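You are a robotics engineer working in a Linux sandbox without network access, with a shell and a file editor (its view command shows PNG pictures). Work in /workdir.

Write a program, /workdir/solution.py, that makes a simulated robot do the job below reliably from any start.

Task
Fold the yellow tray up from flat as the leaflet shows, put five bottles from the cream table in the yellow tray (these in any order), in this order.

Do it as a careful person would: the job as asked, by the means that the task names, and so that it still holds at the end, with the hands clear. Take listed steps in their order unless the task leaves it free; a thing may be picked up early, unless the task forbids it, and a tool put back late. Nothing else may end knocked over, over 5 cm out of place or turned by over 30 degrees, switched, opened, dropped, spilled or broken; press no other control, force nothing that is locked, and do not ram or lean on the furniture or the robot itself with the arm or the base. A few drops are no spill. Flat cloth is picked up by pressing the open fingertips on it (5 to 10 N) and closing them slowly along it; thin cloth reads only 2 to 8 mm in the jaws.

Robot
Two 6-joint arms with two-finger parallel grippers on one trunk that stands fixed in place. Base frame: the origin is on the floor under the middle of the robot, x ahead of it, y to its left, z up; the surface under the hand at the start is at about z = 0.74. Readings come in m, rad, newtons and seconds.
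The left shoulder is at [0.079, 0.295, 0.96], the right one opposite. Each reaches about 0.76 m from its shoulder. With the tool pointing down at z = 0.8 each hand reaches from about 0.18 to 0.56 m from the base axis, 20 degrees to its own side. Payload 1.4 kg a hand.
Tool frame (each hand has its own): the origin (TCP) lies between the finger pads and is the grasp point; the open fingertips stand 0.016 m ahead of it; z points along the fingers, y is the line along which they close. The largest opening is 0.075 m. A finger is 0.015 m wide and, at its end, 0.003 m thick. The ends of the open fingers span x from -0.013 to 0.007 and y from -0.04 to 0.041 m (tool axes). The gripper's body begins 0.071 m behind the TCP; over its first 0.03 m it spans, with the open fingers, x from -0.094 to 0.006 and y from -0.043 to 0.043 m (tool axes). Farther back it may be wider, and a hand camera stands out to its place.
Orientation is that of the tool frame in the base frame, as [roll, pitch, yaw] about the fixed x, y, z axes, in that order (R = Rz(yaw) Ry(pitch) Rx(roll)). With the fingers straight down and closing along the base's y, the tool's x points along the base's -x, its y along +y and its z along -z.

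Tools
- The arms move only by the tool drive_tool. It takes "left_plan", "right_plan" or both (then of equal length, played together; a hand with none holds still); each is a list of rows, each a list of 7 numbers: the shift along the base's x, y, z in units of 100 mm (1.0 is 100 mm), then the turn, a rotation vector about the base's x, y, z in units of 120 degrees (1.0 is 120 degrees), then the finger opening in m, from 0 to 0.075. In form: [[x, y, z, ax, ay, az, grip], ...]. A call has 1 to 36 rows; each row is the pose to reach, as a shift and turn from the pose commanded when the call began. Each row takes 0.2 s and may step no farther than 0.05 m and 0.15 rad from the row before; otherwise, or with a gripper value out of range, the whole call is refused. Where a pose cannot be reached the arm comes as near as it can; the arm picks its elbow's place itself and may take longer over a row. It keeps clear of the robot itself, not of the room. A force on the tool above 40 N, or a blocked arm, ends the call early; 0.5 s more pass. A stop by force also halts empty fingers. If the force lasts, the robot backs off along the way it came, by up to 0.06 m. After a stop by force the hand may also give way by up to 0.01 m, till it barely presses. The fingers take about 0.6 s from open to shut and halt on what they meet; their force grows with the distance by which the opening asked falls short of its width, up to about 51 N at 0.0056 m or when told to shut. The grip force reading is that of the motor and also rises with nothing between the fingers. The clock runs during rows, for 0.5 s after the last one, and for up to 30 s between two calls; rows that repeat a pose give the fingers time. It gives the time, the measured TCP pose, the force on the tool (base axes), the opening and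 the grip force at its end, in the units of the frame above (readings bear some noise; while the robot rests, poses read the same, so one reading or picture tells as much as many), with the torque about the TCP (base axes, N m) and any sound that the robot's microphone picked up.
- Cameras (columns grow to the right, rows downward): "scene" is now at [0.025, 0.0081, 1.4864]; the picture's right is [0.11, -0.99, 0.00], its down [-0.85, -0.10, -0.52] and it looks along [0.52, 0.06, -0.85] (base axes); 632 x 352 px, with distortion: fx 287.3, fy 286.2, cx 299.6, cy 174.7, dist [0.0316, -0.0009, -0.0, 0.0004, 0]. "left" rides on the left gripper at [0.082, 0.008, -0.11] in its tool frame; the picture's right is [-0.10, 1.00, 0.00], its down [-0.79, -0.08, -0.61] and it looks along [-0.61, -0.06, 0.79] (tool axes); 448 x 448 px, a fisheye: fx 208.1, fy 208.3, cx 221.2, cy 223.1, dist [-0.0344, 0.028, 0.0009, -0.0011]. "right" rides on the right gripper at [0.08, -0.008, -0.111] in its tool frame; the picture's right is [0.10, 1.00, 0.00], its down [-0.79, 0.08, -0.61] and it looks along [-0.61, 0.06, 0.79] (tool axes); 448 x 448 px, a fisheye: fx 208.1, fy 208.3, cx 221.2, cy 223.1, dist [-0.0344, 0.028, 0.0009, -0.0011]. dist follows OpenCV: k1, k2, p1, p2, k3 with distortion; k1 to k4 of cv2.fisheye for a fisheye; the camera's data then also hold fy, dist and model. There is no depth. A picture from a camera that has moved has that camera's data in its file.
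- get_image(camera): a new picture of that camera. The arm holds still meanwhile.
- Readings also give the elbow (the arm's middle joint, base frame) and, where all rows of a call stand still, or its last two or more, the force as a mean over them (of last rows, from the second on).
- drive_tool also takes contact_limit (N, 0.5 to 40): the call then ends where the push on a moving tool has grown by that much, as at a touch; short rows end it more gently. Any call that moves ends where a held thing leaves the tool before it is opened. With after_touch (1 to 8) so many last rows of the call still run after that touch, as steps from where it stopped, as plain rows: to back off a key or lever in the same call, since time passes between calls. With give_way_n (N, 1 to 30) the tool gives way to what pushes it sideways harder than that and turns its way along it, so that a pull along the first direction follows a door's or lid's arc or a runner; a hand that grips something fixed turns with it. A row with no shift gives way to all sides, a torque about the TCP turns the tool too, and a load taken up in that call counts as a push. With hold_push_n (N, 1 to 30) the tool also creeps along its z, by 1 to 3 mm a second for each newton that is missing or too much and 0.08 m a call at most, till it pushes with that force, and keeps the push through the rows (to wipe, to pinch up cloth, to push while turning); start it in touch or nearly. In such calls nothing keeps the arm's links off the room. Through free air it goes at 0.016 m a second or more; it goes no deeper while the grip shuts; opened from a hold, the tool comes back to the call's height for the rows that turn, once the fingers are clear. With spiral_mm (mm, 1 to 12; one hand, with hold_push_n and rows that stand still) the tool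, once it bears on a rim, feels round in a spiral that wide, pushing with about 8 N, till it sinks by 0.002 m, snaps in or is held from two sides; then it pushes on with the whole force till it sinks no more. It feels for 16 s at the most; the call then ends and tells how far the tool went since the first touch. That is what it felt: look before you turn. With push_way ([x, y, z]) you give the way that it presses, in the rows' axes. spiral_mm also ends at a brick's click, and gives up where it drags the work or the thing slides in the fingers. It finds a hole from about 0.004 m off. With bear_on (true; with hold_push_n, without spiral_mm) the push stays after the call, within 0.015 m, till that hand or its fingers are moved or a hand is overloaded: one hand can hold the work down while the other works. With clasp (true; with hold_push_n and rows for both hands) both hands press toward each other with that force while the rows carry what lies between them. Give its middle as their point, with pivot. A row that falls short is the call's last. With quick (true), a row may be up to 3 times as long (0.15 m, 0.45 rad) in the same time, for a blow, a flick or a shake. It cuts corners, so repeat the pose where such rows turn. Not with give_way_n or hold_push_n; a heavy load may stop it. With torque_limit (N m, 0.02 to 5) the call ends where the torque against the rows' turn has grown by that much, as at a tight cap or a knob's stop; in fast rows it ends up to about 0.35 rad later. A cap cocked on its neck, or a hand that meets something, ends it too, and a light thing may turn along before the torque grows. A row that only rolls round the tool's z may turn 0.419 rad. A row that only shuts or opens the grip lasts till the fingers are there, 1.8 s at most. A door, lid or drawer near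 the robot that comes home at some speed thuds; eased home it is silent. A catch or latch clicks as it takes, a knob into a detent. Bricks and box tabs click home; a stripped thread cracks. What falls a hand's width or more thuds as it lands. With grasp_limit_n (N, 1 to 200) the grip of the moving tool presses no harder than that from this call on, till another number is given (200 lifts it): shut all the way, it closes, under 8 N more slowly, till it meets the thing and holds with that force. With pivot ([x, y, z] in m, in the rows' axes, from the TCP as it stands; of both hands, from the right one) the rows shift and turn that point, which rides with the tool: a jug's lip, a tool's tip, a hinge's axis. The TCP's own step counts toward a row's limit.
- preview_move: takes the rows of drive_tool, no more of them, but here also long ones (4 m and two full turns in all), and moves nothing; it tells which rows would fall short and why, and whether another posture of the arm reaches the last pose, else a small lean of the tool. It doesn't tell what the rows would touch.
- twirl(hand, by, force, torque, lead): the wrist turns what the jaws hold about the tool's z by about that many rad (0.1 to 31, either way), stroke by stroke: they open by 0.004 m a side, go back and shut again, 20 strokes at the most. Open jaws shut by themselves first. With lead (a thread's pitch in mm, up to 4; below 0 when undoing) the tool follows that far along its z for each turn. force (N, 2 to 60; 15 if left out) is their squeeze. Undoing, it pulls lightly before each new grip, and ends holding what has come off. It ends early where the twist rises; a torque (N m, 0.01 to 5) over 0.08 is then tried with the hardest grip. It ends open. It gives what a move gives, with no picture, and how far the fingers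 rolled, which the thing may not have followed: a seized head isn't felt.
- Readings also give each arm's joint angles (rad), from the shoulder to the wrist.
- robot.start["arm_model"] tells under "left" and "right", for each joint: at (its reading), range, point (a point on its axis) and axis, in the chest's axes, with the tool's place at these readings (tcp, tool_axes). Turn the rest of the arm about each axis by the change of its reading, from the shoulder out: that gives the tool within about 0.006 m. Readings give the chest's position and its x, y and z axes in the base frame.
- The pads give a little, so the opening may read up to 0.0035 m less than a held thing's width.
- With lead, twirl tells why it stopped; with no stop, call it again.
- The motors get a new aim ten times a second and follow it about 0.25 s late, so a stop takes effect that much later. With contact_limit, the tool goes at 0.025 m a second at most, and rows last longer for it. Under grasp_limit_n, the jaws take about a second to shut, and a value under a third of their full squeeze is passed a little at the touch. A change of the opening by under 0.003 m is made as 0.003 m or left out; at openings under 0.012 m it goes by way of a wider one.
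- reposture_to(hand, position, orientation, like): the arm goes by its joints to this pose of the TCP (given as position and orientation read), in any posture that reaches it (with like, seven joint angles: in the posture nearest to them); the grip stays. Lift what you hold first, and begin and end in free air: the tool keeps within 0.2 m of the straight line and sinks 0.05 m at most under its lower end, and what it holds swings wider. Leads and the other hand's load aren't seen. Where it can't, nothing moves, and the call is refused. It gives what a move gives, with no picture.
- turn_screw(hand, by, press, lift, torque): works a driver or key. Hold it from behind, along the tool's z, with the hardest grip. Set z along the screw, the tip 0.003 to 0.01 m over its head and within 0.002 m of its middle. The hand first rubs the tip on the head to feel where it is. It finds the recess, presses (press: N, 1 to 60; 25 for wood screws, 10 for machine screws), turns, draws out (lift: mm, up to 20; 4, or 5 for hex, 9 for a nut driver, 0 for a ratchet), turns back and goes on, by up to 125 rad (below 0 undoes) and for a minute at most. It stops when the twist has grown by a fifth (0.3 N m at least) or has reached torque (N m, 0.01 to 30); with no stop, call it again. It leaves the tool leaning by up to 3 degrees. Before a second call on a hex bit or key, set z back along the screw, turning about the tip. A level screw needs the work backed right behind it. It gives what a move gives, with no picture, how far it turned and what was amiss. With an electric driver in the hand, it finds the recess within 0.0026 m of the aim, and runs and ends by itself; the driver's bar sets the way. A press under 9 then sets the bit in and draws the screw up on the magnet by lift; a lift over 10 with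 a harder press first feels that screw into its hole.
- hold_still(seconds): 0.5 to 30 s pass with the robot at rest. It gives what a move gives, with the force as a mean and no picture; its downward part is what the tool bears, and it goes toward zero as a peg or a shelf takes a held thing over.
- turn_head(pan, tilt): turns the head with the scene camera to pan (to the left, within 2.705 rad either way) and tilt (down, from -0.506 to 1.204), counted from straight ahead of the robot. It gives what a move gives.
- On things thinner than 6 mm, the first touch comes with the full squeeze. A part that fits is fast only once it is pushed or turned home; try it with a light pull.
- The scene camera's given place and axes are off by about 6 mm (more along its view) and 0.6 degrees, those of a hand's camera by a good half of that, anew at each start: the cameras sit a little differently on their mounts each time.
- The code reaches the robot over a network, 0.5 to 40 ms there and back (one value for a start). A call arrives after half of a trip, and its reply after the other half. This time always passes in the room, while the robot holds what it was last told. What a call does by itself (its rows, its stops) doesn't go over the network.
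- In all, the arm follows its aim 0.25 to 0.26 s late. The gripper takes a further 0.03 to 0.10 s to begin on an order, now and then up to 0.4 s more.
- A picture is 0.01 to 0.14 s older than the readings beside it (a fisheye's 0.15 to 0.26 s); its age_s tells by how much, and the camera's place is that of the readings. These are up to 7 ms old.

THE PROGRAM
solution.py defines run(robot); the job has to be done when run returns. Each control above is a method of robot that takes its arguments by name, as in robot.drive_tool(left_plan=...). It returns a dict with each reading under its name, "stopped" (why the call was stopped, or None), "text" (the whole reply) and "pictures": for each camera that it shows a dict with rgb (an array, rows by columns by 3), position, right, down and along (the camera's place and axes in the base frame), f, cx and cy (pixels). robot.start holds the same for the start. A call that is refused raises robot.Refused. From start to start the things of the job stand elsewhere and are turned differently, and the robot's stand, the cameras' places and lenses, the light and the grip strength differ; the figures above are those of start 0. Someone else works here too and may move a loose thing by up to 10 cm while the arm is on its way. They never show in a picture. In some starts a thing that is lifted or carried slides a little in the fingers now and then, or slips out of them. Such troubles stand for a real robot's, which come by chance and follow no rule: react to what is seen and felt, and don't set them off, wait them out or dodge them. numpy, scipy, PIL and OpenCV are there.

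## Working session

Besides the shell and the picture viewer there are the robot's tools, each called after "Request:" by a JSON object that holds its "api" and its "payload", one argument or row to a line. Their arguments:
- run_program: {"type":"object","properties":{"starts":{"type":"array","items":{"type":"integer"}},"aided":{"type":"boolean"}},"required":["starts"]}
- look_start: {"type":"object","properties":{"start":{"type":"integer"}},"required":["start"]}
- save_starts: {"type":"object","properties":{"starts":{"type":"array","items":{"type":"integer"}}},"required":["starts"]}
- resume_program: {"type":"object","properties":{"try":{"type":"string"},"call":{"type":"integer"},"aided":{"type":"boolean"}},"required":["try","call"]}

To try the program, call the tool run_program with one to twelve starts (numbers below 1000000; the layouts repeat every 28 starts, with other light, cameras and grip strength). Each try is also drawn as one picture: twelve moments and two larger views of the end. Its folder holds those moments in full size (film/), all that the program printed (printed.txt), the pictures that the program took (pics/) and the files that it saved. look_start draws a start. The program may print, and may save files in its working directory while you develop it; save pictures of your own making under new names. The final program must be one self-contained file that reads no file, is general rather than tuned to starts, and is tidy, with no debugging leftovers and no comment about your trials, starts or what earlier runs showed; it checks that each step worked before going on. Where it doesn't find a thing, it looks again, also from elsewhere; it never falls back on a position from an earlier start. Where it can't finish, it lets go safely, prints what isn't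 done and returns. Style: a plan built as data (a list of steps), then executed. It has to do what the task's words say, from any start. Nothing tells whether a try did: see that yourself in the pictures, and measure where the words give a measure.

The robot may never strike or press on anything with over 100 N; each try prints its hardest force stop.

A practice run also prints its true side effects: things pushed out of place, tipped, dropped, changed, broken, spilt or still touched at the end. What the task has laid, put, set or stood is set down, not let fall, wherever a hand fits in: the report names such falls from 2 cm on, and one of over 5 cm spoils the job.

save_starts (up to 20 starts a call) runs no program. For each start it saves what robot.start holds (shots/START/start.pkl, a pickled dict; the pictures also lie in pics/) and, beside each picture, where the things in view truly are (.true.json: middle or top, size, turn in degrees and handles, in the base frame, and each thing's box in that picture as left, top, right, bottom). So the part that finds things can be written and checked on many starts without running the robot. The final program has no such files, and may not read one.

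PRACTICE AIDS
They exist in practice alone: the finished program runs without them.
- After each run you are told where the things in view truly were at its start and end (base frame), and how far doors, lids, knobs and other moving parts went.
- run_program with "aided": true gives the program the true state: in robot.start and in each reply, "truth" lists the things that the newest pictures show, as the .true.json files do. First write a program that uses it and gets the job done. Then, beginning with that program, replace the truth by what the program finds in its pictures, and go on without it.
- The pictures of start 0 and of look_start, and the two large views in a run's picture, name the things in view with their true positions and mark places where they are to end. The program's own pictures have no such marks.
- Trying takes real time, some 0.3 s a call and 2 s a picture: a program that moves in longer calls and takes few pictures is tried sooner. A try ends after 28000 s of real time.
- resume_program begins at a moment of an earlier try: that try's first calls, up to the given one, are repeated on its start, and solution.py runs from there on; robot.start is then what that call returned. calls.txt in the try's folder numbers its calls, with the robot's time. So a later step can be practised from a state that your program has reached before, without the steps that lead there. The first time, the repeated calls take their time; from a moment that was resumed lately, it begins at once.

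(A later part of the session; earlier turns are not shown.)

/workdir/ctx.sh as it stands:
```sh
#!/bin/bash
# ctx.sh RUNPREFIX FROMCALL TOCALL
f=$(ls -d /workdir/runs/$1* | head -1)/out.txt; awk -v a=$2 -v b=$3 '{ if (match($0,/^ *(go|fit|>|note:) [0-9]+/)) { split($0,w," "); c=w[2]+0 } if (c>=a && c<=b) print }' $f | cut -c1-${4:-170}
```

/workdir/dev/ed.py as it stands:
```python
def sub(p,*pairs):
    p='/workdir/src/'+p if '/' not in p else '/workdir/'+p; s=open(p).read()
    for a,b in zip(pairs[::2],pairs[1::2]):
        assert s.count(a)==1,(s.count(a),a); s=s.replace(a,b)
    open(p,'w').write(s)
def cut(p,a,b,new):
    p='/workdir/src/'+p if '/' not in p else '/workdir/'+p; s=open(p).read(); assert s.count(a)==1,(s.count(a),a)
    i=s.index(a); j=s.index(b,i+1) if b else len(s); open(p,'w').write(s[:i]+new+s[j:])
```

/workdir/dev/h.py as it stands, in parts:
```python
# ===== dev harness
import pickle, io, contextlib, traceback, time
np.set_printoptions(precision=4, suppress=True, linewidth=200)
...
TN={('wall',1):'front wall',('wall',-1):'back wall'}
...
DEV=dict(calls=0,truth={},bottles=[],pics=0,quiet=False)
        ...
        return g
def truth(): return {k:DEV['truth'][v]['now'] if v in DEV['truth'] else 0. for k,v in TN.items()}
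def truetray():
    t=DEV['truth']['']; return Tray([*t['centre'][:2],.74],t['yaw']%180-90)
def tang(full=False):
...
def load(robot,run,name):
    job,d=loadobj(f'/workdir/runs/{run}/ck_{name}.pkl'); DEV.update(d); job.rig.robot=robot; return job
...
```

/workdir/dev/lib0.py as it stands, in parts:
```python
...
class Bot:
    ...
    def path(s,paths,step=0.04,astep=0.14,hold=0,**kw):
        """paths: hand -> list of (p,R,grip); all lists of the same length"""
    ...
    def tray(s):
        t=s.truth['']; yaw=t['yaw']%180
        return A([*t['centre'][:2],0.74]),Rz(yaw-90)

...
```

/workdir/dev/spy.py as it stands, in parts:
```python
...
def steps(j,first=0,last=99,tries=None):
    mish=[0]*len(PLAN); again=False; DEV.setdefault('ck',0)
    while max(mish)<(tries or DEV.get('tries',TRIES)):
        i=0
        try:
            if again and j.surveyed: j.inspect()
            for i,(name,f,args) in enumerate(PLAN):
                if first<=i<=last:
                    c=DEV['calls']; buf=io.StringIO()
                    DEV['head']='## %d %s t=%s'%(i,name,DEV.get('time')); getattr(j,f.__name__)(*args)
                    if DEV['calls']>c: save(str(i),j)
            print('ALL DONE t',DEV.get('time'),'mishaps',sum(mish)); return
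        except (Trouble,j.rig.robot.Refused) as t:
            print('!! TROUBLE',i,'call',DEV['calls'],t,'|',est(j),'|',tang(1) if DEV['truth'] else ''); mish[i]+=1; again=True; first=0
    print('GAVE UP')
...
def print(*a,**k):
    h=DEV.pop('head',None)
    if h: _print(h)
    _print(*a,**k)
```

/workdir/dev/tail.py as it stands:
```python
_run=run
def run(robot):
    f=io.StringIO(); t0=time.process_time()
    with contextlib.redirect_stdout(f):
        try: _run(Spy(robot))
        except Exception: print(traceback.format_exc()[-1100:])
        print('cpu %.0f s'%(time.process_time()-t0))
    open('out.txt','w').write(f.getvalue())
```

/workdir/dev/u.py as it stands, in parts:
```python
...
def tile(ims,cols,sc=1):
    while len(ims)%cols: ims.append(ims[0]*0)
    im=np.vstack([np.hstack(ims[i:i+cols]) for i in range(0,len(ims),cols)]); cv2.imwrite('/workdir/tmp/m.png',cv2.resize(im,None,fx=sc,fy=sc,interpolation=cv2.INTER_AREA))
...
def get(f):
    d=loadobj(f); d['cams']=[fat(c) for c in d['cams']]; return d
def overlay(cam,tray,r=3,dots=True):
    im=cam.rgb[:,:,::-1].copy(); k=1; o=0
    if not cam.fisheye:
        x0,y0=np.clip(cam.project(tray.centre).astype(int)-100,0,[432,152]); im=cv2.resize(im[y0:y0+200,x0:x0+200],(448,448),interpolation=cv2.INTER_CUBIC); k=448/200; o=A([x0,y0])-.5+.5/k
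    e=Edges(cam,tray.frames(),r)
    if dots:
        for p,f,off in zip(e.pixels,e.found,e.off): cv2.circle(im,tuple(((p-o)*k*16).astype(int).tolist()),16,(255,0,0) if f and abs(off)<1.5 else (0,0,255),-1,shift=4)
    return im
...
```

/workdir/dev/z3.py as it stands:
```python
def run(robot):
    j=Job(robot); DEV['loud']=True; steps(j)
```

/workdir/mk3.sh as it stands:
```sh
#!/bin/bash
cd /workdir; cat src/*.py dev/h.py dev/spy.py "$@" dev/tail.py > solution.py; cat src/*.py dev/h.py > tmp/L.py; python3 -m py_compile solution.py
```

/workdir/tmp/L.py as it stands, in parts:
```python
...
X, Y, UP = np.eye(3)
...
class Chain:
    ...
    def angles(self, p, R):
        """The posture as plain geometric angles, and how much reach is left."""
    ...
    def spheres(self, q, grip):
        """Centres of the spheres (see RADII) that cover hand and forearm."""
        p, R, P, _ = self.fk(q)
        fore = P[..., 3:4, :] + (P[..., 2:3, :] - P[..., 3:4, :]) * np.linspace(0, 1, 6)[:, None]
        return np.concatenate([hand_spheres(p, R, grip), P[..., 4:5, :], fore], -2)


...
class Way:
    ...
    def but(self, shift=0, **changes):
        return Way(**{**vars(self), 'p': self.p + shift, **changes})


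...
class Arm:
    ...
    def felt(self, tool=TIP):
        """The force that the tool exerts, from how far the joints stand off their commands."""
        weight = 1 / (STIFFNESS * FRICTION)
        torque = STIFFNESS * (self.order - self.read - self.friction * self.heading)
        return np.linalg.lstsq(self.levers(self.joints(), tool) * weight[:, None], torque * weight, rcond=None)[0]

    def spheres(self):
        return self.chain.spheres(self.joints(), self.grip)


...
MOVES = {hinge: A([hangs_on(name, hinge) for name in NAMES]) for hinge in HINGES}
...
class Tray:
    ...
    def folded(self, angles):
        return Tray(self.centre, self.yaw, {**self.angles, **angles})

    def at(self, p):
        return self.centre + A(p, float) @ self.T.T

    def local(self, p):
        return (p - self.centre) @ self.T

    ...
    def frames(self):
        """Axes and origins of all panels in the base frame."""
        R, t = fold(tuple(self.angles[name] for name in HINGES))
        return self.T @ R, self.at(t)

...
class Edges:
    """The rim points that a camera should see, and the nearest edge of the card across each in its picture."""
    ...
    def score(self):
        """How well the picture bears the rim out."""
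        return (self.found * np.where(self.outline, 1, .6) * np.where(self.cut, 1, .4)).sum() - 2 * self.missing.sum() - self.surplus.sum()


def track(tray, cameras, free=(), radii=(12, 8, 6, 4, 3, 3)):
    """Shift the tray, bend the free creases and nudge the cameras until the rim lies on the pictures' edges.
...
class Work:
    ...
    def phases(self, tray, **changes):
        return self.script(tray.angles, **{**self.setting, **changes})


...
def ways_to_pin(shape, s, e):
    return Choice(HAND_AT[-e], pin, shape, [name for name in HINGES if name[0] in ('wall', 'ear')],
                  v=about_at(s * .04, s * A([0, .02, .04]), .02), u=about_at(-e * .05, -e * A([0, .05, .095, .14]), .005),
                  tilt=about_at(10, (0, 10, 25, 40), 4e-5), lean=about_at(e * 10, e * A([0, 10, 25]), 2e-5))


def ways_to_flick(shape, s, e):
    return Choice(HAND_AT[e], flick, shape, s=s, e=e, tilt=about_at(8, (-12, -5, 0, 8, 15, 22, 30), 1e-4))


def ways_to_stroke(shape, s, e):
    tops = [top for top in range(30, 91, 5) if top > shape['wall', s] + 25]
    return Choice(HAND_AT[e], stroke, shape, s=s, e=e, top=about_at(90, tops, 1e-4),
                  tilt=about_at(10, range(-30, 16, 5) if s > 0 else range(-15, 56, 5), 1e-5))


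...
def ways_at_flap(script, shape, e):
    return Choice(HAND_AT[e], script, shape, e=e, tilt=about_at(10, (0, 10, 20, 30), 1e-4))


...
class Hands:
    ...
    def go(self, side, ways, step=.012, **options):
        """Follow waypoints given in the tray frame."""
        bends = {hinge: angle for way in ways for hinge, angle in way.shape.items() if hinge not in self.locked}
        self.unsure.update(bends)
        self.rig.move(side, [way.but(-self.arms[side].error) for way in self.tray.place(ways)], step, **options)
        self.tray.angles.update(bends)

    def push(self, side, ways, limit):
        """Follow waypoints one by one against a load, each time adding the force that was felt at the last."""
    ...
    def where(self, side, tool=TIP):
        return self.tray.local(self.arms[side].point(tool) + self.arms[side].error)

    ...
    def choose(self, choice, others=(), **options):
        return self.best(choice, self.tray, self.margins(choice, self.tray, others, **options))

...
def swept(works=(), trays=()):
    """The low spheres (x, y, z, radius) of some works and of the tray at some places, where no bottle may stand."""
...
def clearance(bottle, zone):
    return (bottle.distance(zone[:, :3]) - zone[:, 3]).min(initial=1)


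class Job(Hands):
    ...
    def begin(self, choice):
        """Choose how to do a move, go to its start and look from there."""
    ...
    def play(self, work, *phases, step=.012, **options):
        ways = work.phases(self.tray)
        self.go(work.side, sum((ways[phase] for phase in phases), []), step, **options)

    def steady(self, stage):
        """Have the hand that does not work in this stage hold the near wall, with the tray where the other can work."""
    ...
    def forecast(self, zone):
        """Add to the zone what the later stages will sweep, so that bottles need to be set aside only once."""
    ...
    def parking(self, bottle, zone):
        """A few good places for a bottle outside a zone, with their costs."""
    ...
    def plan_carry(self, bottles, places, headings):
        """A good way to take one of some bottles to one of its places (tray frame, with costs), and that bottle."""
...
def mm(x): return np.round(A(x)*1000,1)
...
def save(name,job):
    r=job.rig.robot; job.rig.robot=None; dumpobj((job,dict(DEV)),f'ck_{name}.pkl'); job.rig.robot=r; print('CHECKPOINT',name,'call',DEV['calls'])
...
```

```bash
cd /workdir && ./ctx.sh 075_start14 28 70; ./ctx.sh 075_start8 28 400 | grep -v "^   go" | head -70
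```

```text
  fit 36 OK [[180, 168], [180, 169], [180, 168]] moved [ 5.7 -0.9] -0.2  | 
  bottles [[0.54, -0.21], [0.5, 0.33], [0.7, -0.19], [0.58, 0.41], [0.66, 0.4]]
CHECKPOINT 0 call 36
## 1 crease the near wall t=87.1
  place (0.54 0.08 12) -> (0.49 0.07 6) merit -7
  place (0.49 0.07 6) -> (0.49 0.07 6) merit 6
  place (0.49 0.07 6) -> (0.49 0.00 -6) merit 4
 > 36 left carry {'goal': [-0.004, 0.344, 0.0, 0.025], 'azimuth': -8, 'tilt': 42, 'heading': 45} m7 [0.498 0.329] 
   go 39 lag [ 0.3 -0.1 -1.1] f [-1.3  0.3  1.5] w 0.0691 
   go 40 lag [-0.2 -0.6 -1.4] f [-1.3  0.3  1.5] w 0.0372 
   go 41 lag [-5.9 -0.4 -6. ] f [ 0.1 -0.1  0.7] w 0.0372 
   go 42 lag [-1.7  1.3 -0.1] f [-0.2 -0.3 -1.5] w 0.0372 
   go 43 lag [-1.2  0.9 -1.2] f [ 0.1 -0.2 -0.1] w 0.0519 
!! TROUBLE 1 call 43 no way was found to move a bottle |  | 
  fit 47 OK [[180, 169], [180, 170], [180, 167]] moved [0.  0.1] 0.0  | 
  bottles [[0.47, 0.42], [0.54, -0.21], [0.7, -0.19], [0.58, 0.41], [0.66, 0.4]]
## 1 crease the near wall t=118.5
  place (0.54 0.08 12) -> (0.51 0.11 18) merit -6
  place (0.51 0.11 18) -> (0.51 0.07 18) merit 6
  place (0.51 0.07 18) -> (0.53 0.07 -30) merit 4
!! TROUBLE 1 call 47 no way was found to move a bottle |  | 
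  fit 50 OK [[180, 168], [180, 170], [180, 165]] moved [ 0.2 -0. ] 0.0  | 
  bottles [[0.47, 0.42], [0.7, -0.19], [0.54, -0.21], [0.58, 0.41], [0.66, 0.4]]
## 1 crease the near wall t=118.5
  place (0.54 0.08 12) -> (0.51 0.11 18) merit -6
  place (0.51 0.11 18) -> (0.51 0.07 18) merit 6
  place (0.51 0.07 18) -> (0.53 0.07 -30) merit 4
!! TROUBLE 1 call 50 no way was found to move a bottle |  | 
  fit 53 OK [[180, 169], [180, 170], [180, 167]] moved [ 0.  -0.1] 0.0  | 
  bottles [[0.54, -0.21], [0.47, 0.42], [0.7, -0.19], [0.58, 0.41], [0.66, 0.4]]
## 1 crease the near wall t=118.5
  place (0.54 0.08 12) -> (0.51 0.11 18) merit -6
  place (0.51 0.11 18) -> (0.51 0.07 18) merit 6
  place (0.51 0.07 18) -> (0.53 0.07 -30) merit 4
!! TROUBLE 1 call 53 no way was found to move a bottle |  | 
GAVE UP
cpu 44 s
  fit 36 OK [[180, 175], [180, 168], [180, 170]] moved [4.9 1.7] 0.3  | 
  bottles [[0.41, 0.27], [0.51, 0.35], [0.62, 0.34], [0.65, -0.28], [0.43, -0.23]]
CHECKPOINT 0 call 36
## 1 crease the near wall t=87.0
  place (0.46 0.02 -4) -> (0.44 0.01 6) merit -6
  place (0.44 0.01 6) -> (0.44 0.01 6) merit 5
  place (0.44 0.01 6) -> (0.48 0.01 -6) merit 4
 > 36 left carry {'goal': [-0.081, 0.327, 0.0, 0.025], 'azimuth': -0.797, 'tilt': 0.0, 'heading': 0.0} m7 [0.412 0.271] 
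 > 43 right carry {'goal': [-0.057, -0.333, 0.0, 0.025], 'azimuth': 15, 'tilt': 15, 'heading': 0.0} m8 [ 0.425 -0.228] 
 > 51 left pin {'v': -0.04, 'u': 0.05, 'tilt': 10, 'lean': -10} m8
  fit 53 OK [[174, 164]] moved [-6.5 -0.3] -0.3  | 
 > 54 right flick {'tilt': 8} m8
  fit 56 OK [[152, 128]] moved [-0.2 -0.8] 0.0  | 
  fit 58 OK [[138, 112]] moved [-1.4 -0.2] 0.2  | 
  fit 60 OK [[139, 115]] moved [ 0.8 -0.7] -0.3  | 
  fit 62 OK [[144, 116]] moved [-1.3  0.7] 0.1  | 
  fit 64 OK [[146, 115]] moved [ 0.6 -0.5] -0.0  | 
  fit 66 OK [[148, 115]] moved [-0.   0.2] 0.1  | 
  landed [1.8 0.2 0.1]
  fit 68 OK [[148, 129]] moved [ 1.4 -1.2] 0.0 w-=-2 e--=16 | -0 0
 > 68 right stroke {'top': 70, 'tilt': 40} m8
  fit 70 OK [[156, 125]] moved [-0.5 -0.1] 0.1  | 
  fit 75 OK [[144, 135]] moved [2.2 1. ] 0.1 w-=35 e--=39 | -0 0
 > 75 right stroke {'top': 90, 'tilt': 25} m8
  fit 77 OK [[145, 127]] moved [-1.  -0.6] 0.0  | 
  fit 82 OK [[128, 107]] moved [ 2.  -0.2] 0.0 w-=48 e--=10 | 0 0
  fit 88 OK [[173, 162], [120, 111], [147, 135]] moved [6.8 4.6] 0.1  | 
  bottles [[0.51, 0.35], [0.63, 0.34], [0.65, -0.28], [0.41, 0.35], [0.39, -0.31]]
CHECKPOINT 1 call 88
## 2 crease the far wall t=231.2
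  place (0.46 0.02 -4) -> (0.44 0.04 6) merit -5
 > 88 right clamp {'u': -0.068, 'lean': 20, 'roll': 90} m8
  fit 90 OK [[146, 120]] moved [-7.2  0. ] -0.3  | 
  fit 95 OK [[93, 90], [115, 110]] moved [ 8.8 -2.9] -0.9  | w+=89
 > 95 left flick {'tilt': 8} m8
  fit 97 OK [[93, 91]] moved [-9.1 -1.4] -0.2  | 
  fit 99 OK [[99, 88]] moved [-0.3  0.5] -0.2  | 
  fit 101 OK [[96, 88]] moved [-0.8 -0. ] 0.1  | 
  fit 103 OK [[97, 88]] moved [1.3 1. ] 0.1  | 
  fit 105 OK [[97, 88]] moved [-0.  -0.3] 0.1  | 
  landed [1.6 0.6 0.4]
  fit 107 OK [[107, 96]] moved [-0.  -1.2] -0.3 w+=0 e++=11 | 89 38
 > 107 left stroke {'top': 35, 'tilt': 0.0} m8
  fit 109 OK [[121, 105]] moved [-0.2  0.3] 0.1  | 
  fit 114 OK [[134, 125]] moved [ 0.5 -1.1] -0.1 w+=14 e++=35 | 89 38
 > 114 left stroke {'top': 55, 'tilt': -5} m8
  fit 116 OK [[157, 139]] moved [-1.6  0.8] 0.2  | 
  fit 121 OK [[142, 135]] moved [-1.2  0.7] 0.4 w+=26 e++=38 | 89 38
 > 121 left stroke {'top': 65, 'tilt': -5} m8
  fit 123 OK [[145, 133]] moved [-0.5  0.1] 0.0  | 
  fit 128 OK [[144, 137]] moved [-1.8  0.2] 0.5 w+=31 e++=38 | 89 38
 > 128 left stroke {'top': 70, 'tilt': -5} m8
  fit 130 OK [[141, 131]] moved [-0.   0.8] -0.0  | 
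  fit 135 OK [[144, 136]] moved [-2.  -0.2] 0.2 w+=34 e++=39 | 89 38
 > 135 left stroke {'top': 80, 'tilt': -10} m8
  fit 137 OK [[139, 128]] moved [0.5 0.7] -0.0  | 
  fit 142 OK [[144, 137]] moved [-0.8  0.9] 0.5 w+=40 e++=39 | 89 38
CHECKPOINT 2 call 142
## 3 stand the far wall up t=410.7
 > 142 left overfold {'lean': -10, 'top': 140} m7
  fit 144 OK [[95, 89]] moved [3.8 0.3] 0.0  | w-=42
  fit 150 OK [[116, 71]] moved [2.9 3.5] 0.7 w+=112 e++=2 | 89 38
CHECKPOINT 3 call 150
## 4 turn in the far left ear t=452.2
  place (0.44 0.05 7) -> (0.44 0.01 6) merit 7
  fit 154 FAIL [[91, 59], [119, 42]] moved [0. 0.] 0.0  | 
!! TROUBLE 4 call 154 the tray did not follow the hand | w+=112 e++=2 w-=90 e--=10 | w+=88 w-=82 e++=38 e-+=-1 o+=2 e--=11
  fit 159 OK [[172, 115], [168, 109], [172, 109]] moved [43.   5.9] -0.0 w-=23 | 82
  bottles [[0.5, 0.34], [0.4, 0.35], [0.61, 0.34], [0.64, -0.27], [0.38, -0.31]]
## 1 crease the near wall t=469.2
```

```bash
cd /workdir && python3 - <<'E'
exec(open('dev/ed.py').read())
sub('dev/h.py',"def truth(): return {k:DEV['truth'][v]['now'] if v in DEV['truth'] else 0. for k,v in TN.items()}",
"""def truth():
    m=-1 if '' in DEV['truth'] and DEV['truth']['']['yaw']%360>180 else 1
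    return {k:DEV['truth'].get(TN[(k[0],*(m*x for x in k[1:]))],{}).get('now',0.) for k in TN}""")
E
./mk3.sh dev/z3.py; cat dev/t10.py; cat > dev/t15.py <<'E'
exec(open('/workdir/dev/u.py').read())
class R:
    class Refused(Exception): pass
j=load(R(),sys.argv[1],sys.argv[2])
print(j.room.near,j.room.left,j.room.right,j.room.leaflet,j.tray.centre,j.tray.yaw)
shape=j.tray.angles; plans=[]
for e in (1,-1):
    works=[j.choose(ways_to_flick(shape,-1,e)),j.choose(ways_to_stroke({**shape,('ear',-1,e):20},-1,e))]
    works.append(j.choose(ways_to_pin({**shape,('wall',-1):80},-1,e),np.r_[works[0].spheres[::4],works[1].spheres[::2]]))
    plans.append((min(w.merit for w in works),e,works)); print(e,[(w.script.__name__,w.setting,round(w.margin*1000)) for w in works])
_,e,works=max(plans,key=lambda p:p[0])
now=swept(works,[j.tray]); j.forecast(now)
for b in j.room.bottles:
    pk=j.parking(b,j.zone)
    print(b.foot,'now %.0f later %.0f'%(clearance(b,now)*1000,clearance(b,j.zone)*1000),[(j.tray.at(p)[:2].round(2).tolist(),round(c*1000,1)) for p,c in pk.items()])
    try:
        w,_=j.plan_carry([b],lambda b:pk,(-45,0,45)); print('   ',w.side,w.setting['azimuth'],w.setting['tilt'],w.margin)
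    except Trouble as t: print('   ',t)
E
python3 dev/t15.py 075_start14 0
```

```text
import sys; sys.path.insert(0,'/workdir/tmp')
from L import *
import L
class R: pass
j=load(R(),sys.argv[1],sys.argv[2]); stage=sys.argv[3]; stage=stage if stage=='wall' else int(stage)
shape=j.tray.angles; print({k:round(v) for k,v in shape.items() if abs(v)>.5})
e=1 if stage==-1 else -1
for c in [ways_to_clamp(shape,e),*work_ahead(shape,stage)]:
    print(c.side,c.script.__name__,'own',mm(c.own.max()),'margin',mm(j.margins(c,j.tray).max()))
print(j.leeway(j.tray), j.room.near,j.room.left,j.room.right,j.room.leaflet)
0.3897024472824887 0.4844085899565709 -0.3035914100434298 (array([[ 0.9848,  0.1736],
       [-0.1736,  0.9848]]), array([0.7526, 0.1068, 0.    ]), array([0.9106, 0.5654, 1.02  ])) [0.5397 0.0804 0.74  ] 11.922192048260339
1 [('flick', {'s': -1, 'e': 1, 'tilt': 8}, 8), ('stroke', {'s': -1, 'e': 1, 'top': 75, 'tilt': 55}, 8), ('pin', {'v': np.float64(-0.04), 'u': np.float64(-0.095), 'tilt': 10, 'lean': np.int64(25)}, 8)]
-1 [('flick', {'s': -1, 'e': -1, 'tilt': 8}, 8), ('stroke', {'s': -1, 'e': -1, 'top': 50, 'tilt': 55}, 8), ('pin', {'v': np.float64(-0.04), 'u': np.float64(0.05), 'tilt': 10, 'lean': np.int64(-10)}, 8)]
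[ 0.5422 -0.2063  0.74  ] now 39 later -13 [([0.46, 0.42], np.float64(6.3))]
    no way was found to move a bottle
[0.4985 0.3291 0.74  ] now 10 later -20 [([0.46, 0.42], np.float64(1.0))]
    left -8.12184622671365 42 0.007733150259486905
[ 0.6982 -0.1937  0.74  ] now 68 later 54 [([0.46, 0.42], np.float64(6.6))]
    no way was found to move a bottle
[0.5785 0.4093 0.74  ] now 84 later 29 [([0.58, 0.42], np.float64(0.1)), ([0.52, 0.42], np.float64(0.8)), ([0.46, 0.42], np.float64(1.2))]
    left -0.01536797741938169 42 0.0034225274921198603
[0.6633 0.4011 0.74  ] now 118 later 46 [([0.46, 0.42], np.float64(2.0))]
    left -22.404354173799366 42 0.003412368501713711
```

View /workdir/runs/075_start14/film.png

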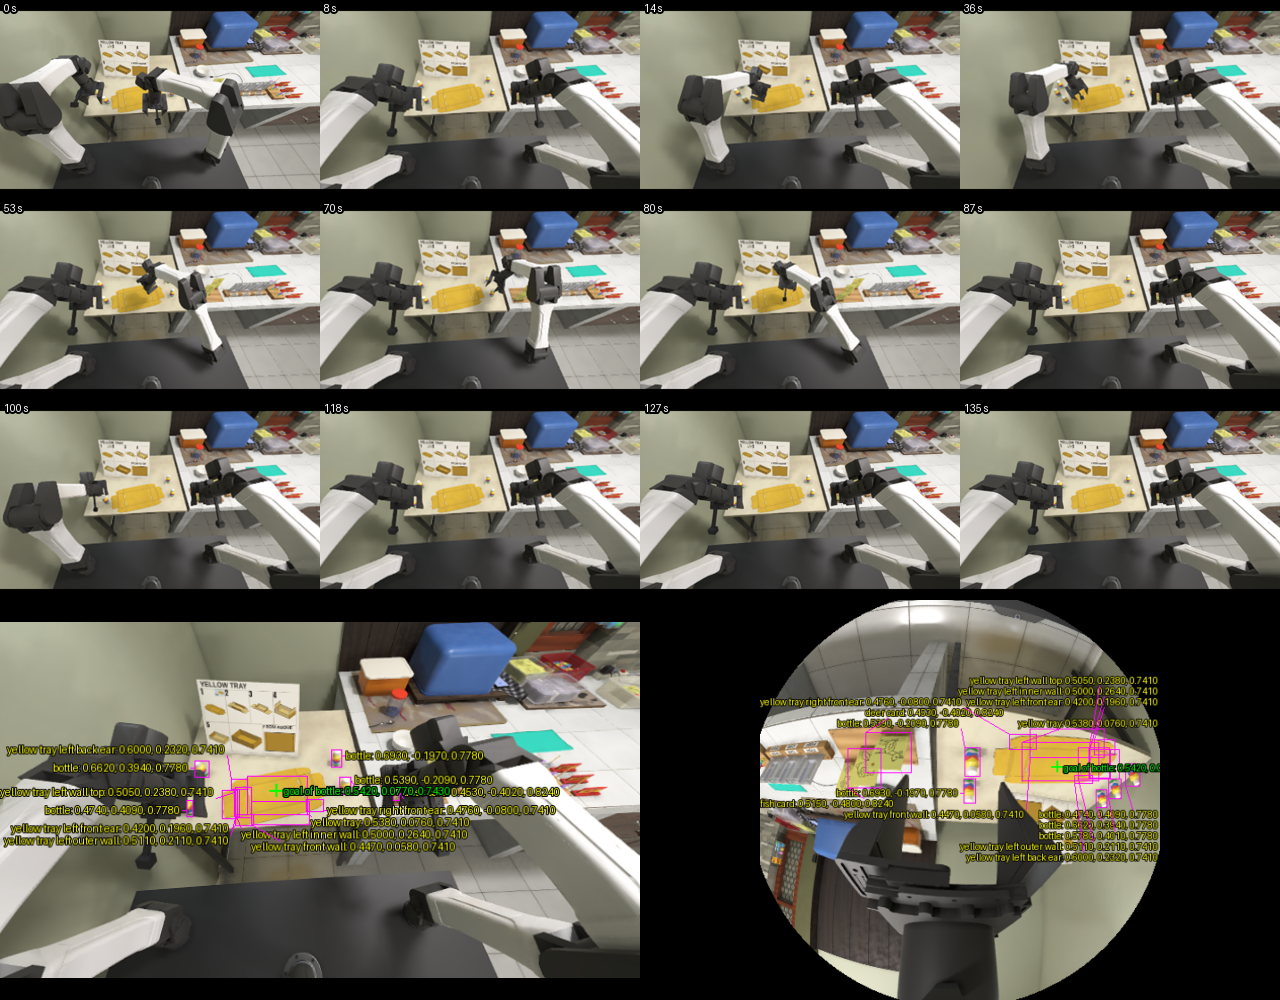

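```bash
cd /workdir && ./ctx.sh 075_start0 205 275 200; ls runs/075_start0/*.pkl | tr '\n' ' ' | sed 's#runs/075_start0/##g'
```

```text
   go 205 lag [-1.2  1.9 -2. ] f [ 0.  -0.7 -0.7] w 0.0103 
   go 206 lag [-3.3  0.1 -2.6] f [-0.  -0.2  0.5] w 0.0183 o+=52
   go 207 lag [-2.2  1.3 -1.8] f [ 0.4 -0.9 -0.6] w 0.0301 o+=63
   go 208 lag [-1.   2.2 -1. ] f [ 0.5 -1.5 -1.2] w 0.0429 e-+=89 o+=74 t+=4 i+=3
   go 209 lag [-0.3  2.  -0.7] f [ 0.4 -1.8 -1.4] w 0.0546 o+=88
   go 210 lag [ 0.3  1.4 -2.5] f [ 0.  -1.6 -0.6] w 0.0233 e++=90 o+=90 t+=7 i+=5
   go 211 lag [-0.3  4.5 -1.7] f [-0.1 -2.3 -0.5] w 0.0299 t+=10 i+=8
   go 212 lag [-0.3  5.5 -0.7] f [-0.2 -3.2 -0.6] w 0.0363 e-+=93 t+=16 i+=12
   go 213 lag [-0.6  3.5 -1.2] f [-0.2 -3.8 -0.8] w 0.0416 e++=92 e-+=98 t+=28
   go 214 lag [-0.8  0.3  0. ] f [-0.2 -3.6 -0.5] w 0.0473 e++=94 e-+=101 t+=41
   go 215 lag [-0.8 -3.5  1.9] f [ 0.2 -3.2 -2. ] w 0.0515 e++=96 t+=52
   go 216 lag [-0.9 -4.   1.2] f [ 0.4 -2.5 -2.2] w 0.0541 e++=98 t+=62
   go 217 lag [-0.5 -3.8  1.7] f [ 0.6 -1.8 -2.2] w 0.057 t+=68 i+=14
   go 218 lag [-1.4 -3.8  1.2] f [ 1.  -1.3 -3.3] w 0.057 t+=78
   go 219 lag [-0.1 -3.4  2. ] f [ 1.3 -1.  -4.9] w 0.057 t+=86
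   go 220 lag [ 0.9 -2.8 -4.2] f [ 1.  -0.3 -3.7] w 0.0572 e++=94 e-+=94 t+=99 i+=18
   go 221 lag [ 2.1 -4.1 -0.4] f [ 0.8  0.4 -3.1] w 0.0484 i+=23
   go 222 lag [ 3.  -2.   0.8] f [ 0.4  0.8 -2.3] w 0.0385 i+=33
   go 223 lag [3.3 2.6 2.3] f [-0.1  0.3 -1.8] w 0.0255 e++=91 e-+=92 i+=50
   go 224 lag [2.6 0.2 8.1] f [ 1.  -0.5 -6.6] w 0.0086 e++=90 e-+=90 t+=69 i+=111
   go 225 lag [ 2.2 -1.2 -1. ] f [-0.1  0.4 -0.2] w 0.0136 t+=74 i+=97
   go 226 lag [ 1.4 -0.9 -1.4] f [-0.1  0.4  0.2] w 0.0136 
   go 227 lag [ 1.6 -0.5 -1.4] f [-0.1  0.4  0.1] w 0.0125 t+=72 i+=100
   go 228 lag [ 2.1 -0.7 -1. ] f [-0.1  0.3 -0.3] w 0.0119 i+=103
   go 229 lag [ 2.3 -1.2  7.5] f [  0.7  -0.2 -14.1] w 0.0117 
   go 230 lag [ 1.9 -0.5 -0.3] f [-0.1  0.3 -0.1] w 0.0134 t+=74 i+=97
   go 231 lag [ 1.1 -1.  -0.4] f [-0.   0.3 -0.1] w 0.0125 t+=72 i+=100
   go 232 lag [ 2.4 -0.2  0. ] f [-0.1  0.1 -0.6] w 0.0123 
   go 233 lag [ 2.4 -0.3  0. ] f [-0.1  0.2 -0.5] w 0.0112 t+=70 i+=105
   go 234 lag [2.4 1.1 7. ] f [  0.5  -0.5 -13.6] w 0.0101 i+=107
   go 235 lag [-0.2  1.3 -1.8] f [-0.2  0.1  1.4] w 0.0132 
   go 236 lag [-0.1  0.1 -1.8] f [-0.2  0.3  1.4] w 0.0099 
   go 237 lag [ 0.   0.5 -1.8] f [-0.2  0.3  1.4] w 0.0099 i+=109
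   go 238 lag [-0.6  0.3 -1.8] f [-0.1  0.2  1.4] w 0.0088 
   go 239 lag [0.5 0.6 7.4] f [  0.8  -0.4 -14.4] w 0.0088 
   go 240 lag [-1.8  1.  -1.9] f [0.  0.1 1.3] w 0.0297 
 > 240 left seat {'tilt': -5, 'roll': 90} m8
  fit 242 OK [[74, 54]] moved [-0.   2.1] -0.1  | 
  fit 243 OK [[69, 53]] moved [-0.3  2. ] 0.0 o+=93 t+=78 i+=101 | 90 70 108
   note: 244 ['left hand out of reach, approached as far as the arm can: row 8 (row 8: the arm would meet the other arm; short by 0.014 m and 0.035 rad)']
!! TROUBLE 10 call 244 the left arm was stopped: out of reach | w+=78 e++=87 e+-=87 w-=90 e-+=88 e--=85 o+=93 t+=78 i+=101 o-=41 | w+=79 w-=89 e++=90 e-+=90 o+=90 t+=70 i+=108 e+-=86 e--=86 o-=38 t-=1
   note: 246 ['the right forearm leant on something, up to 4 N']
  fit 252 OK [[117, 77], [120, 81], [134, 101]] moved [14.2 -8.7] -0.2 w-=58 | 57
  bottles [[0.63, 0.34], [0.47, 0.41], [0.55, 0.41], [0.54, -0.25], [0.38, -0.25]]
## 10 roll the left end in and latch it t=649.0
  place (0.44 0.07 5) -> (0.44 0.07 5) merit 7
 > 252 right clamp {'u': -0.068, 'lean': 10, 'roll': 90} m8
  fit 254 OK [[140, 106]] moved [-3.3  4. ] 0.5  | w+=82 w-=57 e++=88 o+=49 t+=46 i+=55
   go 255 lag [ 0.3 -1.4 -0.4] f [  0.    0.1 -12.2] w 0.0682 
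   go 256 lag [-9.3 -2.7 -1.5] f [  0.7   0.  -11.5] w 0.0022 w-=91 e-+=88
 > 256 left latch {'tilt': 10} m8
  fit 258 OK [[72, 47]] moved [-5.2  2.3] -1.4  | 
   go 259 lag [1.4 7.9 4.7] f [ 0.1 -1.9 -3.1] w 0.0598 e++=90 e-+=90 o+=11 i+=89
   go 260 lag [ 1.  -1.1  0.5] f [-0.1  0.3  0.2] w 0.0022 e++=92 e-+=92 o+=16 i+=97
!! TROUBLE 10 call 260 the end does not close flat | w+=78 e++=87 e+-=87 w-=90 e-+=88 e--=85 o+=90 t+=78 i+=101 o-=41 | w+=82 w-=91 e++=92 e-+=92 o+=16 t+=46 i+=97 e+-=86 e--=87 o-=37 t-=1 i-=1
  fit 267 OK [[160, 142], [132, 114], [108, 94]] moved [14.1 -7.3] 2.0 w-=53 o+=21 t+=49 i+=65 | 63 53 54 22
  bottles [[0.63, 0.34], [0.55, 0.41], [0.47, 0.4], [0.54, -0.25], [0.38, -0.25]]
## 9 lift the left flap t=685.0
  place (0.45 0.07 6) -> (0.45 0.07 6) merit 7
 > 267 right clamp {'u': -0.068, 'lean': 10, 'roll': 90} m8
  fit 269 OK [[137, 105]] moved [-1.8  3.7] 0.4  | w-=53 e++=88 e-+=87 o+=22 t+=54 i+=63
   go 270 lag [2.1 0.7 0.1] f [ -0.3  -0.  -11.5] w 0.0682 
   go 271 lag [-8.6 -1.4 -0.6] f [  0.9  -0.1 -13. ] w 0.0022 w-=91
 > 271 left raise_flap {'tilt': 10} m8
  fit 273 OK [[129, 101]] moved [-3.6  2.1] -0.6  | 
   go 274 lag [-1.3  1.  -0.3] f [ 0.1 -0.2  0.2] w 0.0746 
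ck_0.pkl ck_1.pkl ck_2.pkl ck_3.pkl ck_4.pkl ck_5.pkl ck_6.pkl ck_7.pkl ck_8.pkl ck_9.pkl x_065.pkl x_072.pkl x_079.pkl x_100.pkl x_107.pkl x_114.pkl x_121.pkl x_129.pkl x_134.pkl x_140.pkl x_146.pkl x_169.pkl x_175.pkl x_183.pkl x_189.pkl x_201.pkl x_243.pkl x_252.pkl x_267.pkl x_279.pkl x_309.pkl x_321.pkl 
```

```bash
cd /workdir && cat > dev/t16.py <<'E'
exec(open('/workdir/dev/u.py').read())
d=get('/workdir/runs/075_start8/x_150.pkl'); t=d['tray']; c=d['cams'][0]
print({k:round(v) for k,v in t.angles.items() if abs(v)>.5}, t.local(c.p))
track(t,[c])
for a in range(60,117,4):
    e=Edges(c,t.folded({('wall',1):a}).frames(),4,MOVES['wall',1]); e2=Edges(c,t.folded({('wall',1):a,('ear',1,1):0,('ear',1,-1):0}).frames(),4,MOVES['wall',1])
    print(a,len(e.off),round(e.score(),1),e.found.sum(),e.missing.sum(),e.surplus.sum())
tile([overlay(c,t.folded({('wall',1):82})),overlay(c,t.folded({('wall',1):112}))],2,1.3)
E
python3 dev/t16.py
```

```text
{('wall', 1): 86, ('wall', -1): 90, ('ear', -1, -1): 10} [0.0775 0.0641 0.2071]
60 38 -76.0 0 38 0
64 38 -76.0 0 38 0
68 38 -74.0 0 37 0
72 37 -74.0 0 37 0
76 37 -12.0 8 10 0
80 21 21.0 21 0 0
84 0 0.0 0 0 0
88 0 0.0 0 0 0
92 0 0.0 0 0 0
96 27 0.0 0 0 0
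100 63 13.8 31 0 0
104 62 13.2 30 0 0
108 61 16.2 35 0 0
112 58 14.6 33 0 0
116 58 14.6 33 0 0
```

View /workdir/tmp/m.png

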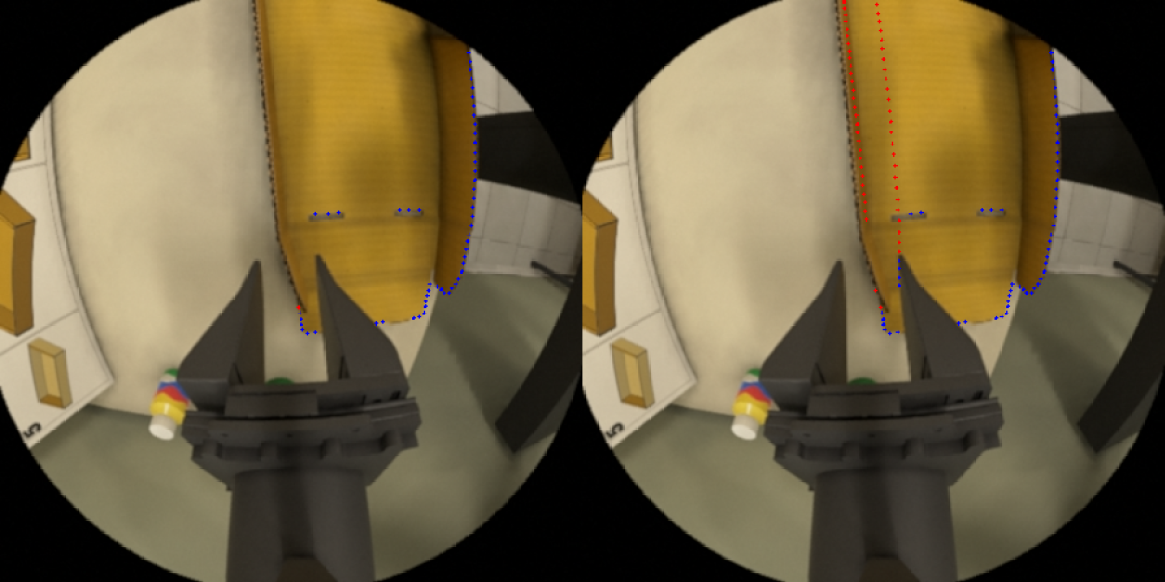

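```bash
cd /workdir && for d in $(ls -d runs/06[4-7]* runs/07[0-4]*); do n=$(grep -c -i "click" $d/out.txt 2>/dev/null); echo $d $n; done; for d in runs/07[1-4]*; do echo == $d; grep -B9 -A1 -i "click" $d/out.txt | cut -c1-120 | head -40; done
```

```text
runs/064_start19 0
runs/065_start19 0
runs/066_start19 0
runs/067_start19 1
runs/070_start19 0
runs/071_start19 0
runs/072_start19 0
runs/073_start19 2
runs/074_start0 0
runs/074_start19 2
== runs/071_start19
== runs/072_start19
== runs/073_start19
   go 175 lag [ 2.7 -5.4  2. ] f [ 0.8 -0.  -3.9] w 0.0482 w+=79 w-=88 e++=96 e-+=95 o+=91 t+=98 i+=21 e+-=-1 o-=1
   go 176 lag [ 4.1 -5.4  0.8] f [ 0.4  0.8 -3.2] w 0.0382 w+=79 w-=88 e++=94 e-+=94 o+=90 t+=99 i+=30 e+-=-1 o-=1
   go 177 lag [2.4 0.7 1.9] f [ 0.1  0.6 -3.2] w 0.0256 w+=79 w-=88 e++=93 e-+=92 o+=91 t+=99 i+=49 e+-=-1 o-=1
   go 178 lag [ 2.1 -1.3  9.1] f [ 1.  -0.3 -5.9] w 0.0084 w+=79 w-=88 e++=90 e-+=90 o+=90 t+=71 i+=109 e+-=-1 o-=1
   go 179 lag [-0.4  0.6  0.4] f [ 0.3 -0.1 -1.1] w 0.0126 w+=79 w-=88 e++=90 e-+=90 o+=90 t+=70 i+=108 e+-=-1 o-=1
   go 180 lag [ 0.  -0.4  0.8] f [ 0.3  0.  -1.5] w 0.0088 w+=79 w-=88 e++=90 e-+=90 o+=90 t+=71 i+=109 e+-=-1 o-=1
   go 181 lag [ 0.1 -0.4  9.3] f [  1.   -0.4 -11.2] w 0.0088 w+=79 w-=88 e++=90 e-+=90 o+=90 t+=71 i+=109 e+-=-1 o-=1
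   go 182 lag [-0.6  0.9 -0.1] f [ 0.2 -0.1 -0.7] w 0.0128 w+=79 w-=88 e++=90 e-+=90 o+=90 t+=70 i+=108 e+-=-1 o-=1
   go 183 lag [-0.6  0.7 -0. ] f [ 0.2 -0.  -0.7] w 0.009 w+=79 w-=88 e++=90 e-+=90 o+=90 t+=70 i+=110 e+-=-1 o-=1
   note: 184 ['heard: click, click']
   go 184 lag [ 0.3 -1.   2.4] f [ 0.1  0.1 -6.3] w 0.0094 w+=79 w-=88 e++=90 e-+=90 o+=90 t+=81 i+=100 e+-=-1 o-=1
--
   go 247 lag [ 1.7  2.1 -2. ] f [-0.4 -0.7  1.4] w 0.0136 w+=89 w-=90 e++=90 e-+=90 o+=90 t+=81 i+=98 e+-=90 e--=90 o-=
   go 248 lag [1.5 3.  6.2] f [ 0.4 -0.3 -8.1] w 0.0138 w+=89 w-=90 e++=90 e-+=90 o+=90 t+=81 i+=98 e+-=90 e--=90 o-=89 
   go 249 lag [ 1.9  2.2 -2.9] f [-0.6 -0.9  2.4] w 0.0138 w+=89 w-=90 e++=90 e-+=90 o+=90 t+=81 i+=98 e+-=90 e--=90 o-=
   go 250 lag [ 1.9  2.2 -2.9] f [-0.6 -0.9  2.4] w 0.0138 w+=89 w-=90 e++=90 e-+=90 o+=90 t+=81 i+=98 e+-=90 e--=90 o-=
   go 251 lag [1.3 2.9 5.7] f [ 0.4 -0.3 -7.6] w 0.0138 w+=89 w-=90 e++=90 e-+=90 o+=90 t+=81 i+=98 e+-=90 e--=90 o-=89 
   go 252 lag [ 2.1  2.3 -2.6] f [-0.4 -0.7  1.2] w 0.0136 w+=89 w-=90 e++=90 e-+=90 o+=90 t+=81 i+=98 e+-=90 e--=90 o-=
   go 253 lag [ 2.1  2.3 -2.6] f [-0.4 -0.7  1.2] w 0.0136 w+=89 w-=90 e++=90 e-+=90 o+=90 t+=81 i+=98 e+-=90 e--=90 o-=
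   go 254 lag [1.3 2.6 3.6] f [ 0.2 -0.4 -7. ] w 0.0136 w+=89 w-=90 e++=90 e-+=90 o+=90 t+=81 i+=98 e+-=90 e--=90 o-=89 
   go 255 lag [-2.8 -1.6 -2.8] f [ 0.  -0.1  2. ] w 0.0296 w+=89 w-=89 e++=90 e-+=90 o+=90 t+=81 i+=98 e+-=90 e--=90 o-=
   note: 256 ['heard: click, click']
   go 256 lag [-1.6 -1.9 -2.6] f [0.1 0.2 0.7] w 0.0 w+=89 w-=90 e++=90 e-+=90 o+=90 t+=81 i+=98 e+-=90 e--=90 o-=90 t-=
== runs/074_start0
== runs/074_start19
   go 212 lag [ 2.9 -5.5  3.2] f [ 0.5 -0.1 -3.6] w 0.0482 e++=94 e-+=90 t+=98 i+=17
   go 213 lag [ 3.5 -5.7  2.9] f [ 0.2  0.8 -2.7] w 0.0384 i+=27
   go 214 lag [ 2.6 -0.2  3.1] f [-0.2  0.8 -2.1] w 0.0256 e++=92 i+=47
   go 215 lag [ 1.4 -2.9 10.1] f [ 0.9 -0.5 -6.4] w 0.0086 e++=90 t+=68 i+=112
   go 216 lag [ 0.3 -0.7 -1.4] f [ 0.1  0.4 -0.1] w 0.0126 t+=70 i+=105
   go 217 lag [-0.2 -1.3 -1.4] f [ 0.2  0.4 -0.1] w 0.0106 
   go 218 lag [ 1.  -2.3  6.6] f [ 0.5 -0.1 -9. ] w 0.0106 
   go 219 lag [-0.4 -0.9 -1.8] f [0.1 0.5 0.9] w 0.0136 
   go 220 lag [ 0.6 -0.7 -1.7] f [-0.1  0.5  1. ] w 0.0092 i+=110
   note: 221 ['heard: click, click']
   go 221 lag [ 1.5 -2.4  7.1] f [ 0.4 -0.2 -8.7] w 0.0094 t+=80 i+=100
--
   go 263 lag [-0.6  7.7  7.9] f [ 0.8 -1.  -9. ] w 0.009 
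   go 264 lag [-1.1  6.  -0.3] f [ 0.1 -1.   0.1] w 0.013 
   go 265 lag [-1.3  7.6 -0.2] f [ 0.2 -1.3  0.1] w 0.0096 t-=74
   go 266 lag [-1.1  7.1  8.1] f [ 0.8 -1.  -8.5] w 0.009 t-=78 i-=102
   go 267 lag [-0.6  5.7  3.7] f [ 0.4 -0.9 -1.4] w 0.013 i-=101
   go 268 lag [-1.1  6.8  2.8] f [ 0.4 -1.1 -1.2] w 0.0092 
   go 269 lag [-1.5  6.9 11.4] f [  1.3  -0.8 -10.6] w 0.009 
   go 270 lag [-1.9  1.5 -4.7] f [ 0.  -0.3  1. ] w 0.0296 
   go 271 lag [-1.8 -5.2 -3.7] f [-0.   0.7  1.5] w 0.0 
!! TROUBLE 11 call 271 the tabs did not click home | w+=90 e++=90 e+-=87 w-=90 e-+=90 e--=86 o+=90 t+=90 i+=90 o-=90 t-=
  fit 277 OK [[114, 109], [124, 117], [101, 98]] moved [7.3 8.8] -0.9 w-=103 o-=84 t-=100 i-=-7 | 100 91 79 90
```

```bash
cd /workdir && grep CHECKPOINT runs/075_start0/out.txt | head -12 | tr '\n' ';'; cat > dev/x_roll.py <<'E'
def st(j,tag,side='left'):
    t=truth(); e=1 if side=='left' else -1; arm=j.arms[side]
    print('%-10s c%d w %.1f o %.1f t %.1f i %.1f sum %.1f'%(tag,DEV['calls'],arm.width*1000,t['outer',e],t['top',e],t['inner',e],t['top',e]+t['inner',e]),'at',mm(j.where(side)),'f',np.round(arm.felt()@j.tray.T,1),'gf',j.rig.reply[side+'_gripper_force'],'CLICK' if j.rig.clicks else '')
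E
cat > dev/zr.py <<'E'
def run(robot):
    j=load(robot,'075_start0','9'); e=1
    j.steady(e)
    work=j.begin(ways_at_flap(roll_end,j.tray.angles,e)); ph=work.phases(j.tray)
    j.go(work.side,ph['near']+ph['behind']); j.push(work.side,ph['push'],16); work.script=latch; j.w=work
    st(j,'rolled'); save('roll',j)
    j.play(work,'squeeze',grasp_limit_n=200); st(j,'squeeze')
    low=work.phases(j.tray)['squeeze'][1]
    for g in (.004,.007,.010):
        j.go('left',[low.but(grip=g,rows=1),low.but(grip=g,rows=3)]); st(j,'ask %.3f'%g)
    j.go('left',[low.but(grip=.01,force=-10*UP,rows=4)]); st(j,'drag')
    j.go('left',[low.but(grip=.02,rows=4)]); st(j,'open')
E
./mk3.sh dev/x_roll.py dev/zr.py
```

```text
CHECKPOINT 0 call 36;CHECKPOINT 1 call 85;CHECKPOINT 2 call 121;CHECKPOINT 3 call 129;CHECKPOINT 4 call 134;CHECKPOINT 5 call 140;CHECKPOINT 6 call 169;CHECKPOINT 7 call 175;CHECKPOINT 8 call 183;CHECKPOINT 9 call 201;CHECKPOINT 9 call 279;CHECKPOINT 9 call 321;
```

```bash
cd /workdir && grep CHECKPOINT runs/075_start0/out.txt | tail -5 | tr '\n' ';'; sed -i "s/j=load(robot,'075_start0','9'); e=1/j=load(robot,'075_start0','8'); e=1; j.lift_flap(1)/" dev/zr.py; ./mk3.sh dev/x_roll.py dev/zr.py; python3 - <<'E'
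exec(open('dev/ed.py').read())
sub('dev/spy.py',"if DEV['calls']>c: save(str(i),j)","if DEV['calls']>c: save(str(i)+('_%d'%DEV['calls'] if os.path.exists(f'ck_{i}.pkl') else ''),j)")
sub('dev/h.py',"import pickle, io,","import os, pickle, io,")
E
./mk3.sh dev/x_roll.py dev/zr.py
```

```text
CHECKPOINT 7 call 175;CHECKPOINT 8 call 183;CHECKPOINT 9 call 201;CHECKPOINT 9 call 279;CHECKPOINT 9 call 321;
```

Request:
{"api": "resume_program", "payload": {
  "try": "075_start0",
  "call": 183,
  "aided": true
}}

```text
start 0: the program ran to its end; ended at 604 s after 46 calls; force stops 0; side effects: stall tray is still touched; stall tray back is still touched; picture: runs/076_start0/film.png
truly, at the start (base frame, m): yellow tray middle [0.451, 0.109, 0.741], turned 118.0 degrees; bottle middle [0.394, 0.347, 0.778], turned -95.0 degrees; yellow tray inside top [0.448, 0.107, 0.743], turned 118.0 degrees; bottle middle [0.499, -0.203, 0.778], turned -56.0 degrees; bottle middle [0.438, 0.415, 0.778], turned -27.0 degrees; bottle middle [0.624, 0.343, 0.778], turned 54.0 degrees; bottle middle [0.379, -0.2, 0.778], turned 156.0 degrees; yellow tray right back ear middle [0.305, 0.19, 0.741], turned to 0.0 degrees (shut 90.0, open 0.0); yellow tray back wall middle [0.369, 0.065, 0.741], turned to 0.0 degrees (shut 90.0, open 0.0); yellow tray right wall top middle [0.374, 0.255, 0.741], turned to 0.0 degrees (shut 90.0, open 0.0); yellow tray right outer wall middle [0.387, 0.23, 0.741], turned to 0.0 degrees (shut 90.0, open 0.0); yellow tray right inner wall middle [0.362, 0.278, 0.741], turned to 0.0 degrees (shut 90.0, open 0.0); yellow tray left back ear middle [0.436, -0.058, 0.741], turned to 0.0 degrees (shut 90.0, open 0.0); yellow tray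 right front ear middle [0.467, 0.276, 0.741], turned to 0.0 degrees (shut 90.0, open 0.0); yellow tray left outer wall middle [0.516, -0.013, 0.741], turned to 0.0 degrees (shut 90.0, open 0.0); yellow tray left wall top middle [0.529, -0.037, 0.741], turned to 0.0 degrees (shut 90.0, open 0.0)
truly, at the end (base frame, m): yellow tray middle [0.435, 0.071, 0.741], turned 97.0 degrees; bottle middle [0.469, 0.408, 0.778], turned -32.0 degrees; yellow tray inside top [0.431, 0.071, 0.743], turned 97.0 degrees; bottle middle [0.551, 0.41, 0.778], turned -30.0 degrees; bottle middle [0.375, -0.246, 0.778], turned 144.0 degrees; bottle middle [0.533, -0.242, 0.778], turned -62.0 degrees; bottle middle [0.624, 0.343, 0.778], turned 54.0 degrees; yellow tray right outer wall middle [0.422, 0.184, 0.766], turned to 89.8 degrees (shut 90.0, open 0.0); yellow tray right inner wall middle [0.422, 0.177, 0.768], turned to 109.0 degrees (shut 90.0, open 0.0); yellow tray right wall top middle [0.422, 0.181, 0.791], turned to 69.5 degrees (shut 90.0, open 0.0); yellow tray right back ear middle [0.384, 0.176, 0.765], turned to 89.6 degrees (shut 90.0, open 0.0); yellow tray right front ear middle [0.463, 0.186, 0.767], turned to 89.6 degrees (shut 90.0, open 0.0); yellow tray left back ear middle [0.409, -0.044, 0.765], turned to 86.5 degrees (shut 90.0, open 0.0); yellow tray back wall middle [0.366, 0.063, 0.766], turned to 89.4 degrees (shut 90.0, open 0.0); yellow tray left outer wall middle [0.45, -0.06, 0.756], turned to 37.8 degrees (shut 90.0, open 0.0); yellow tray left wall top middle [0.453, -0.082, 0.773], turned to 1.1 degrees (shut 90.0, open 0.0)
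truly, parts that move: yellow tray right back ear turns from 90 (shut) to 0 (open) degrees: 0 at the start, 0 to 132 on the way, 89.6 at the end; yellow tray back wall turns from 90 (shut) to 0 (open) degrees: 0 at the start, 0 to 91.3 on the way, 89.4 at the end; yellow tray right wall top turns from 90 (shut) to 0 (open) degrees: 0 at the start, 0 to 99.3 on the way, 69.5 at the end; yellow tray right outer wall turns from 90 (shut) to 0 (open) degrees: 0 at the start, 0 to 91 on the way, 89.8 at the end; yellow tray right inner wall turns from 90 (shut) to 0 (open) degrees: 0 at the start, 0 to 111.5 on the way, 109 at the end; yellow tray left back ear turns from 90 (shut) to 0 (open) degrees: 0 at the start, 0 to 131 on the way, 86.5 at the end; yellow tray right front ear turns from 90 (shut) to 0 (open) degrees: 0 at the start, -1.4 to 134.6 on the way, 89.6 at the end; yellow tray left outer wall turns from 90 (shut) to 0 (open) degrees: 0 at the start, 0 to 39.6 on the way, 37.8 at the end
```

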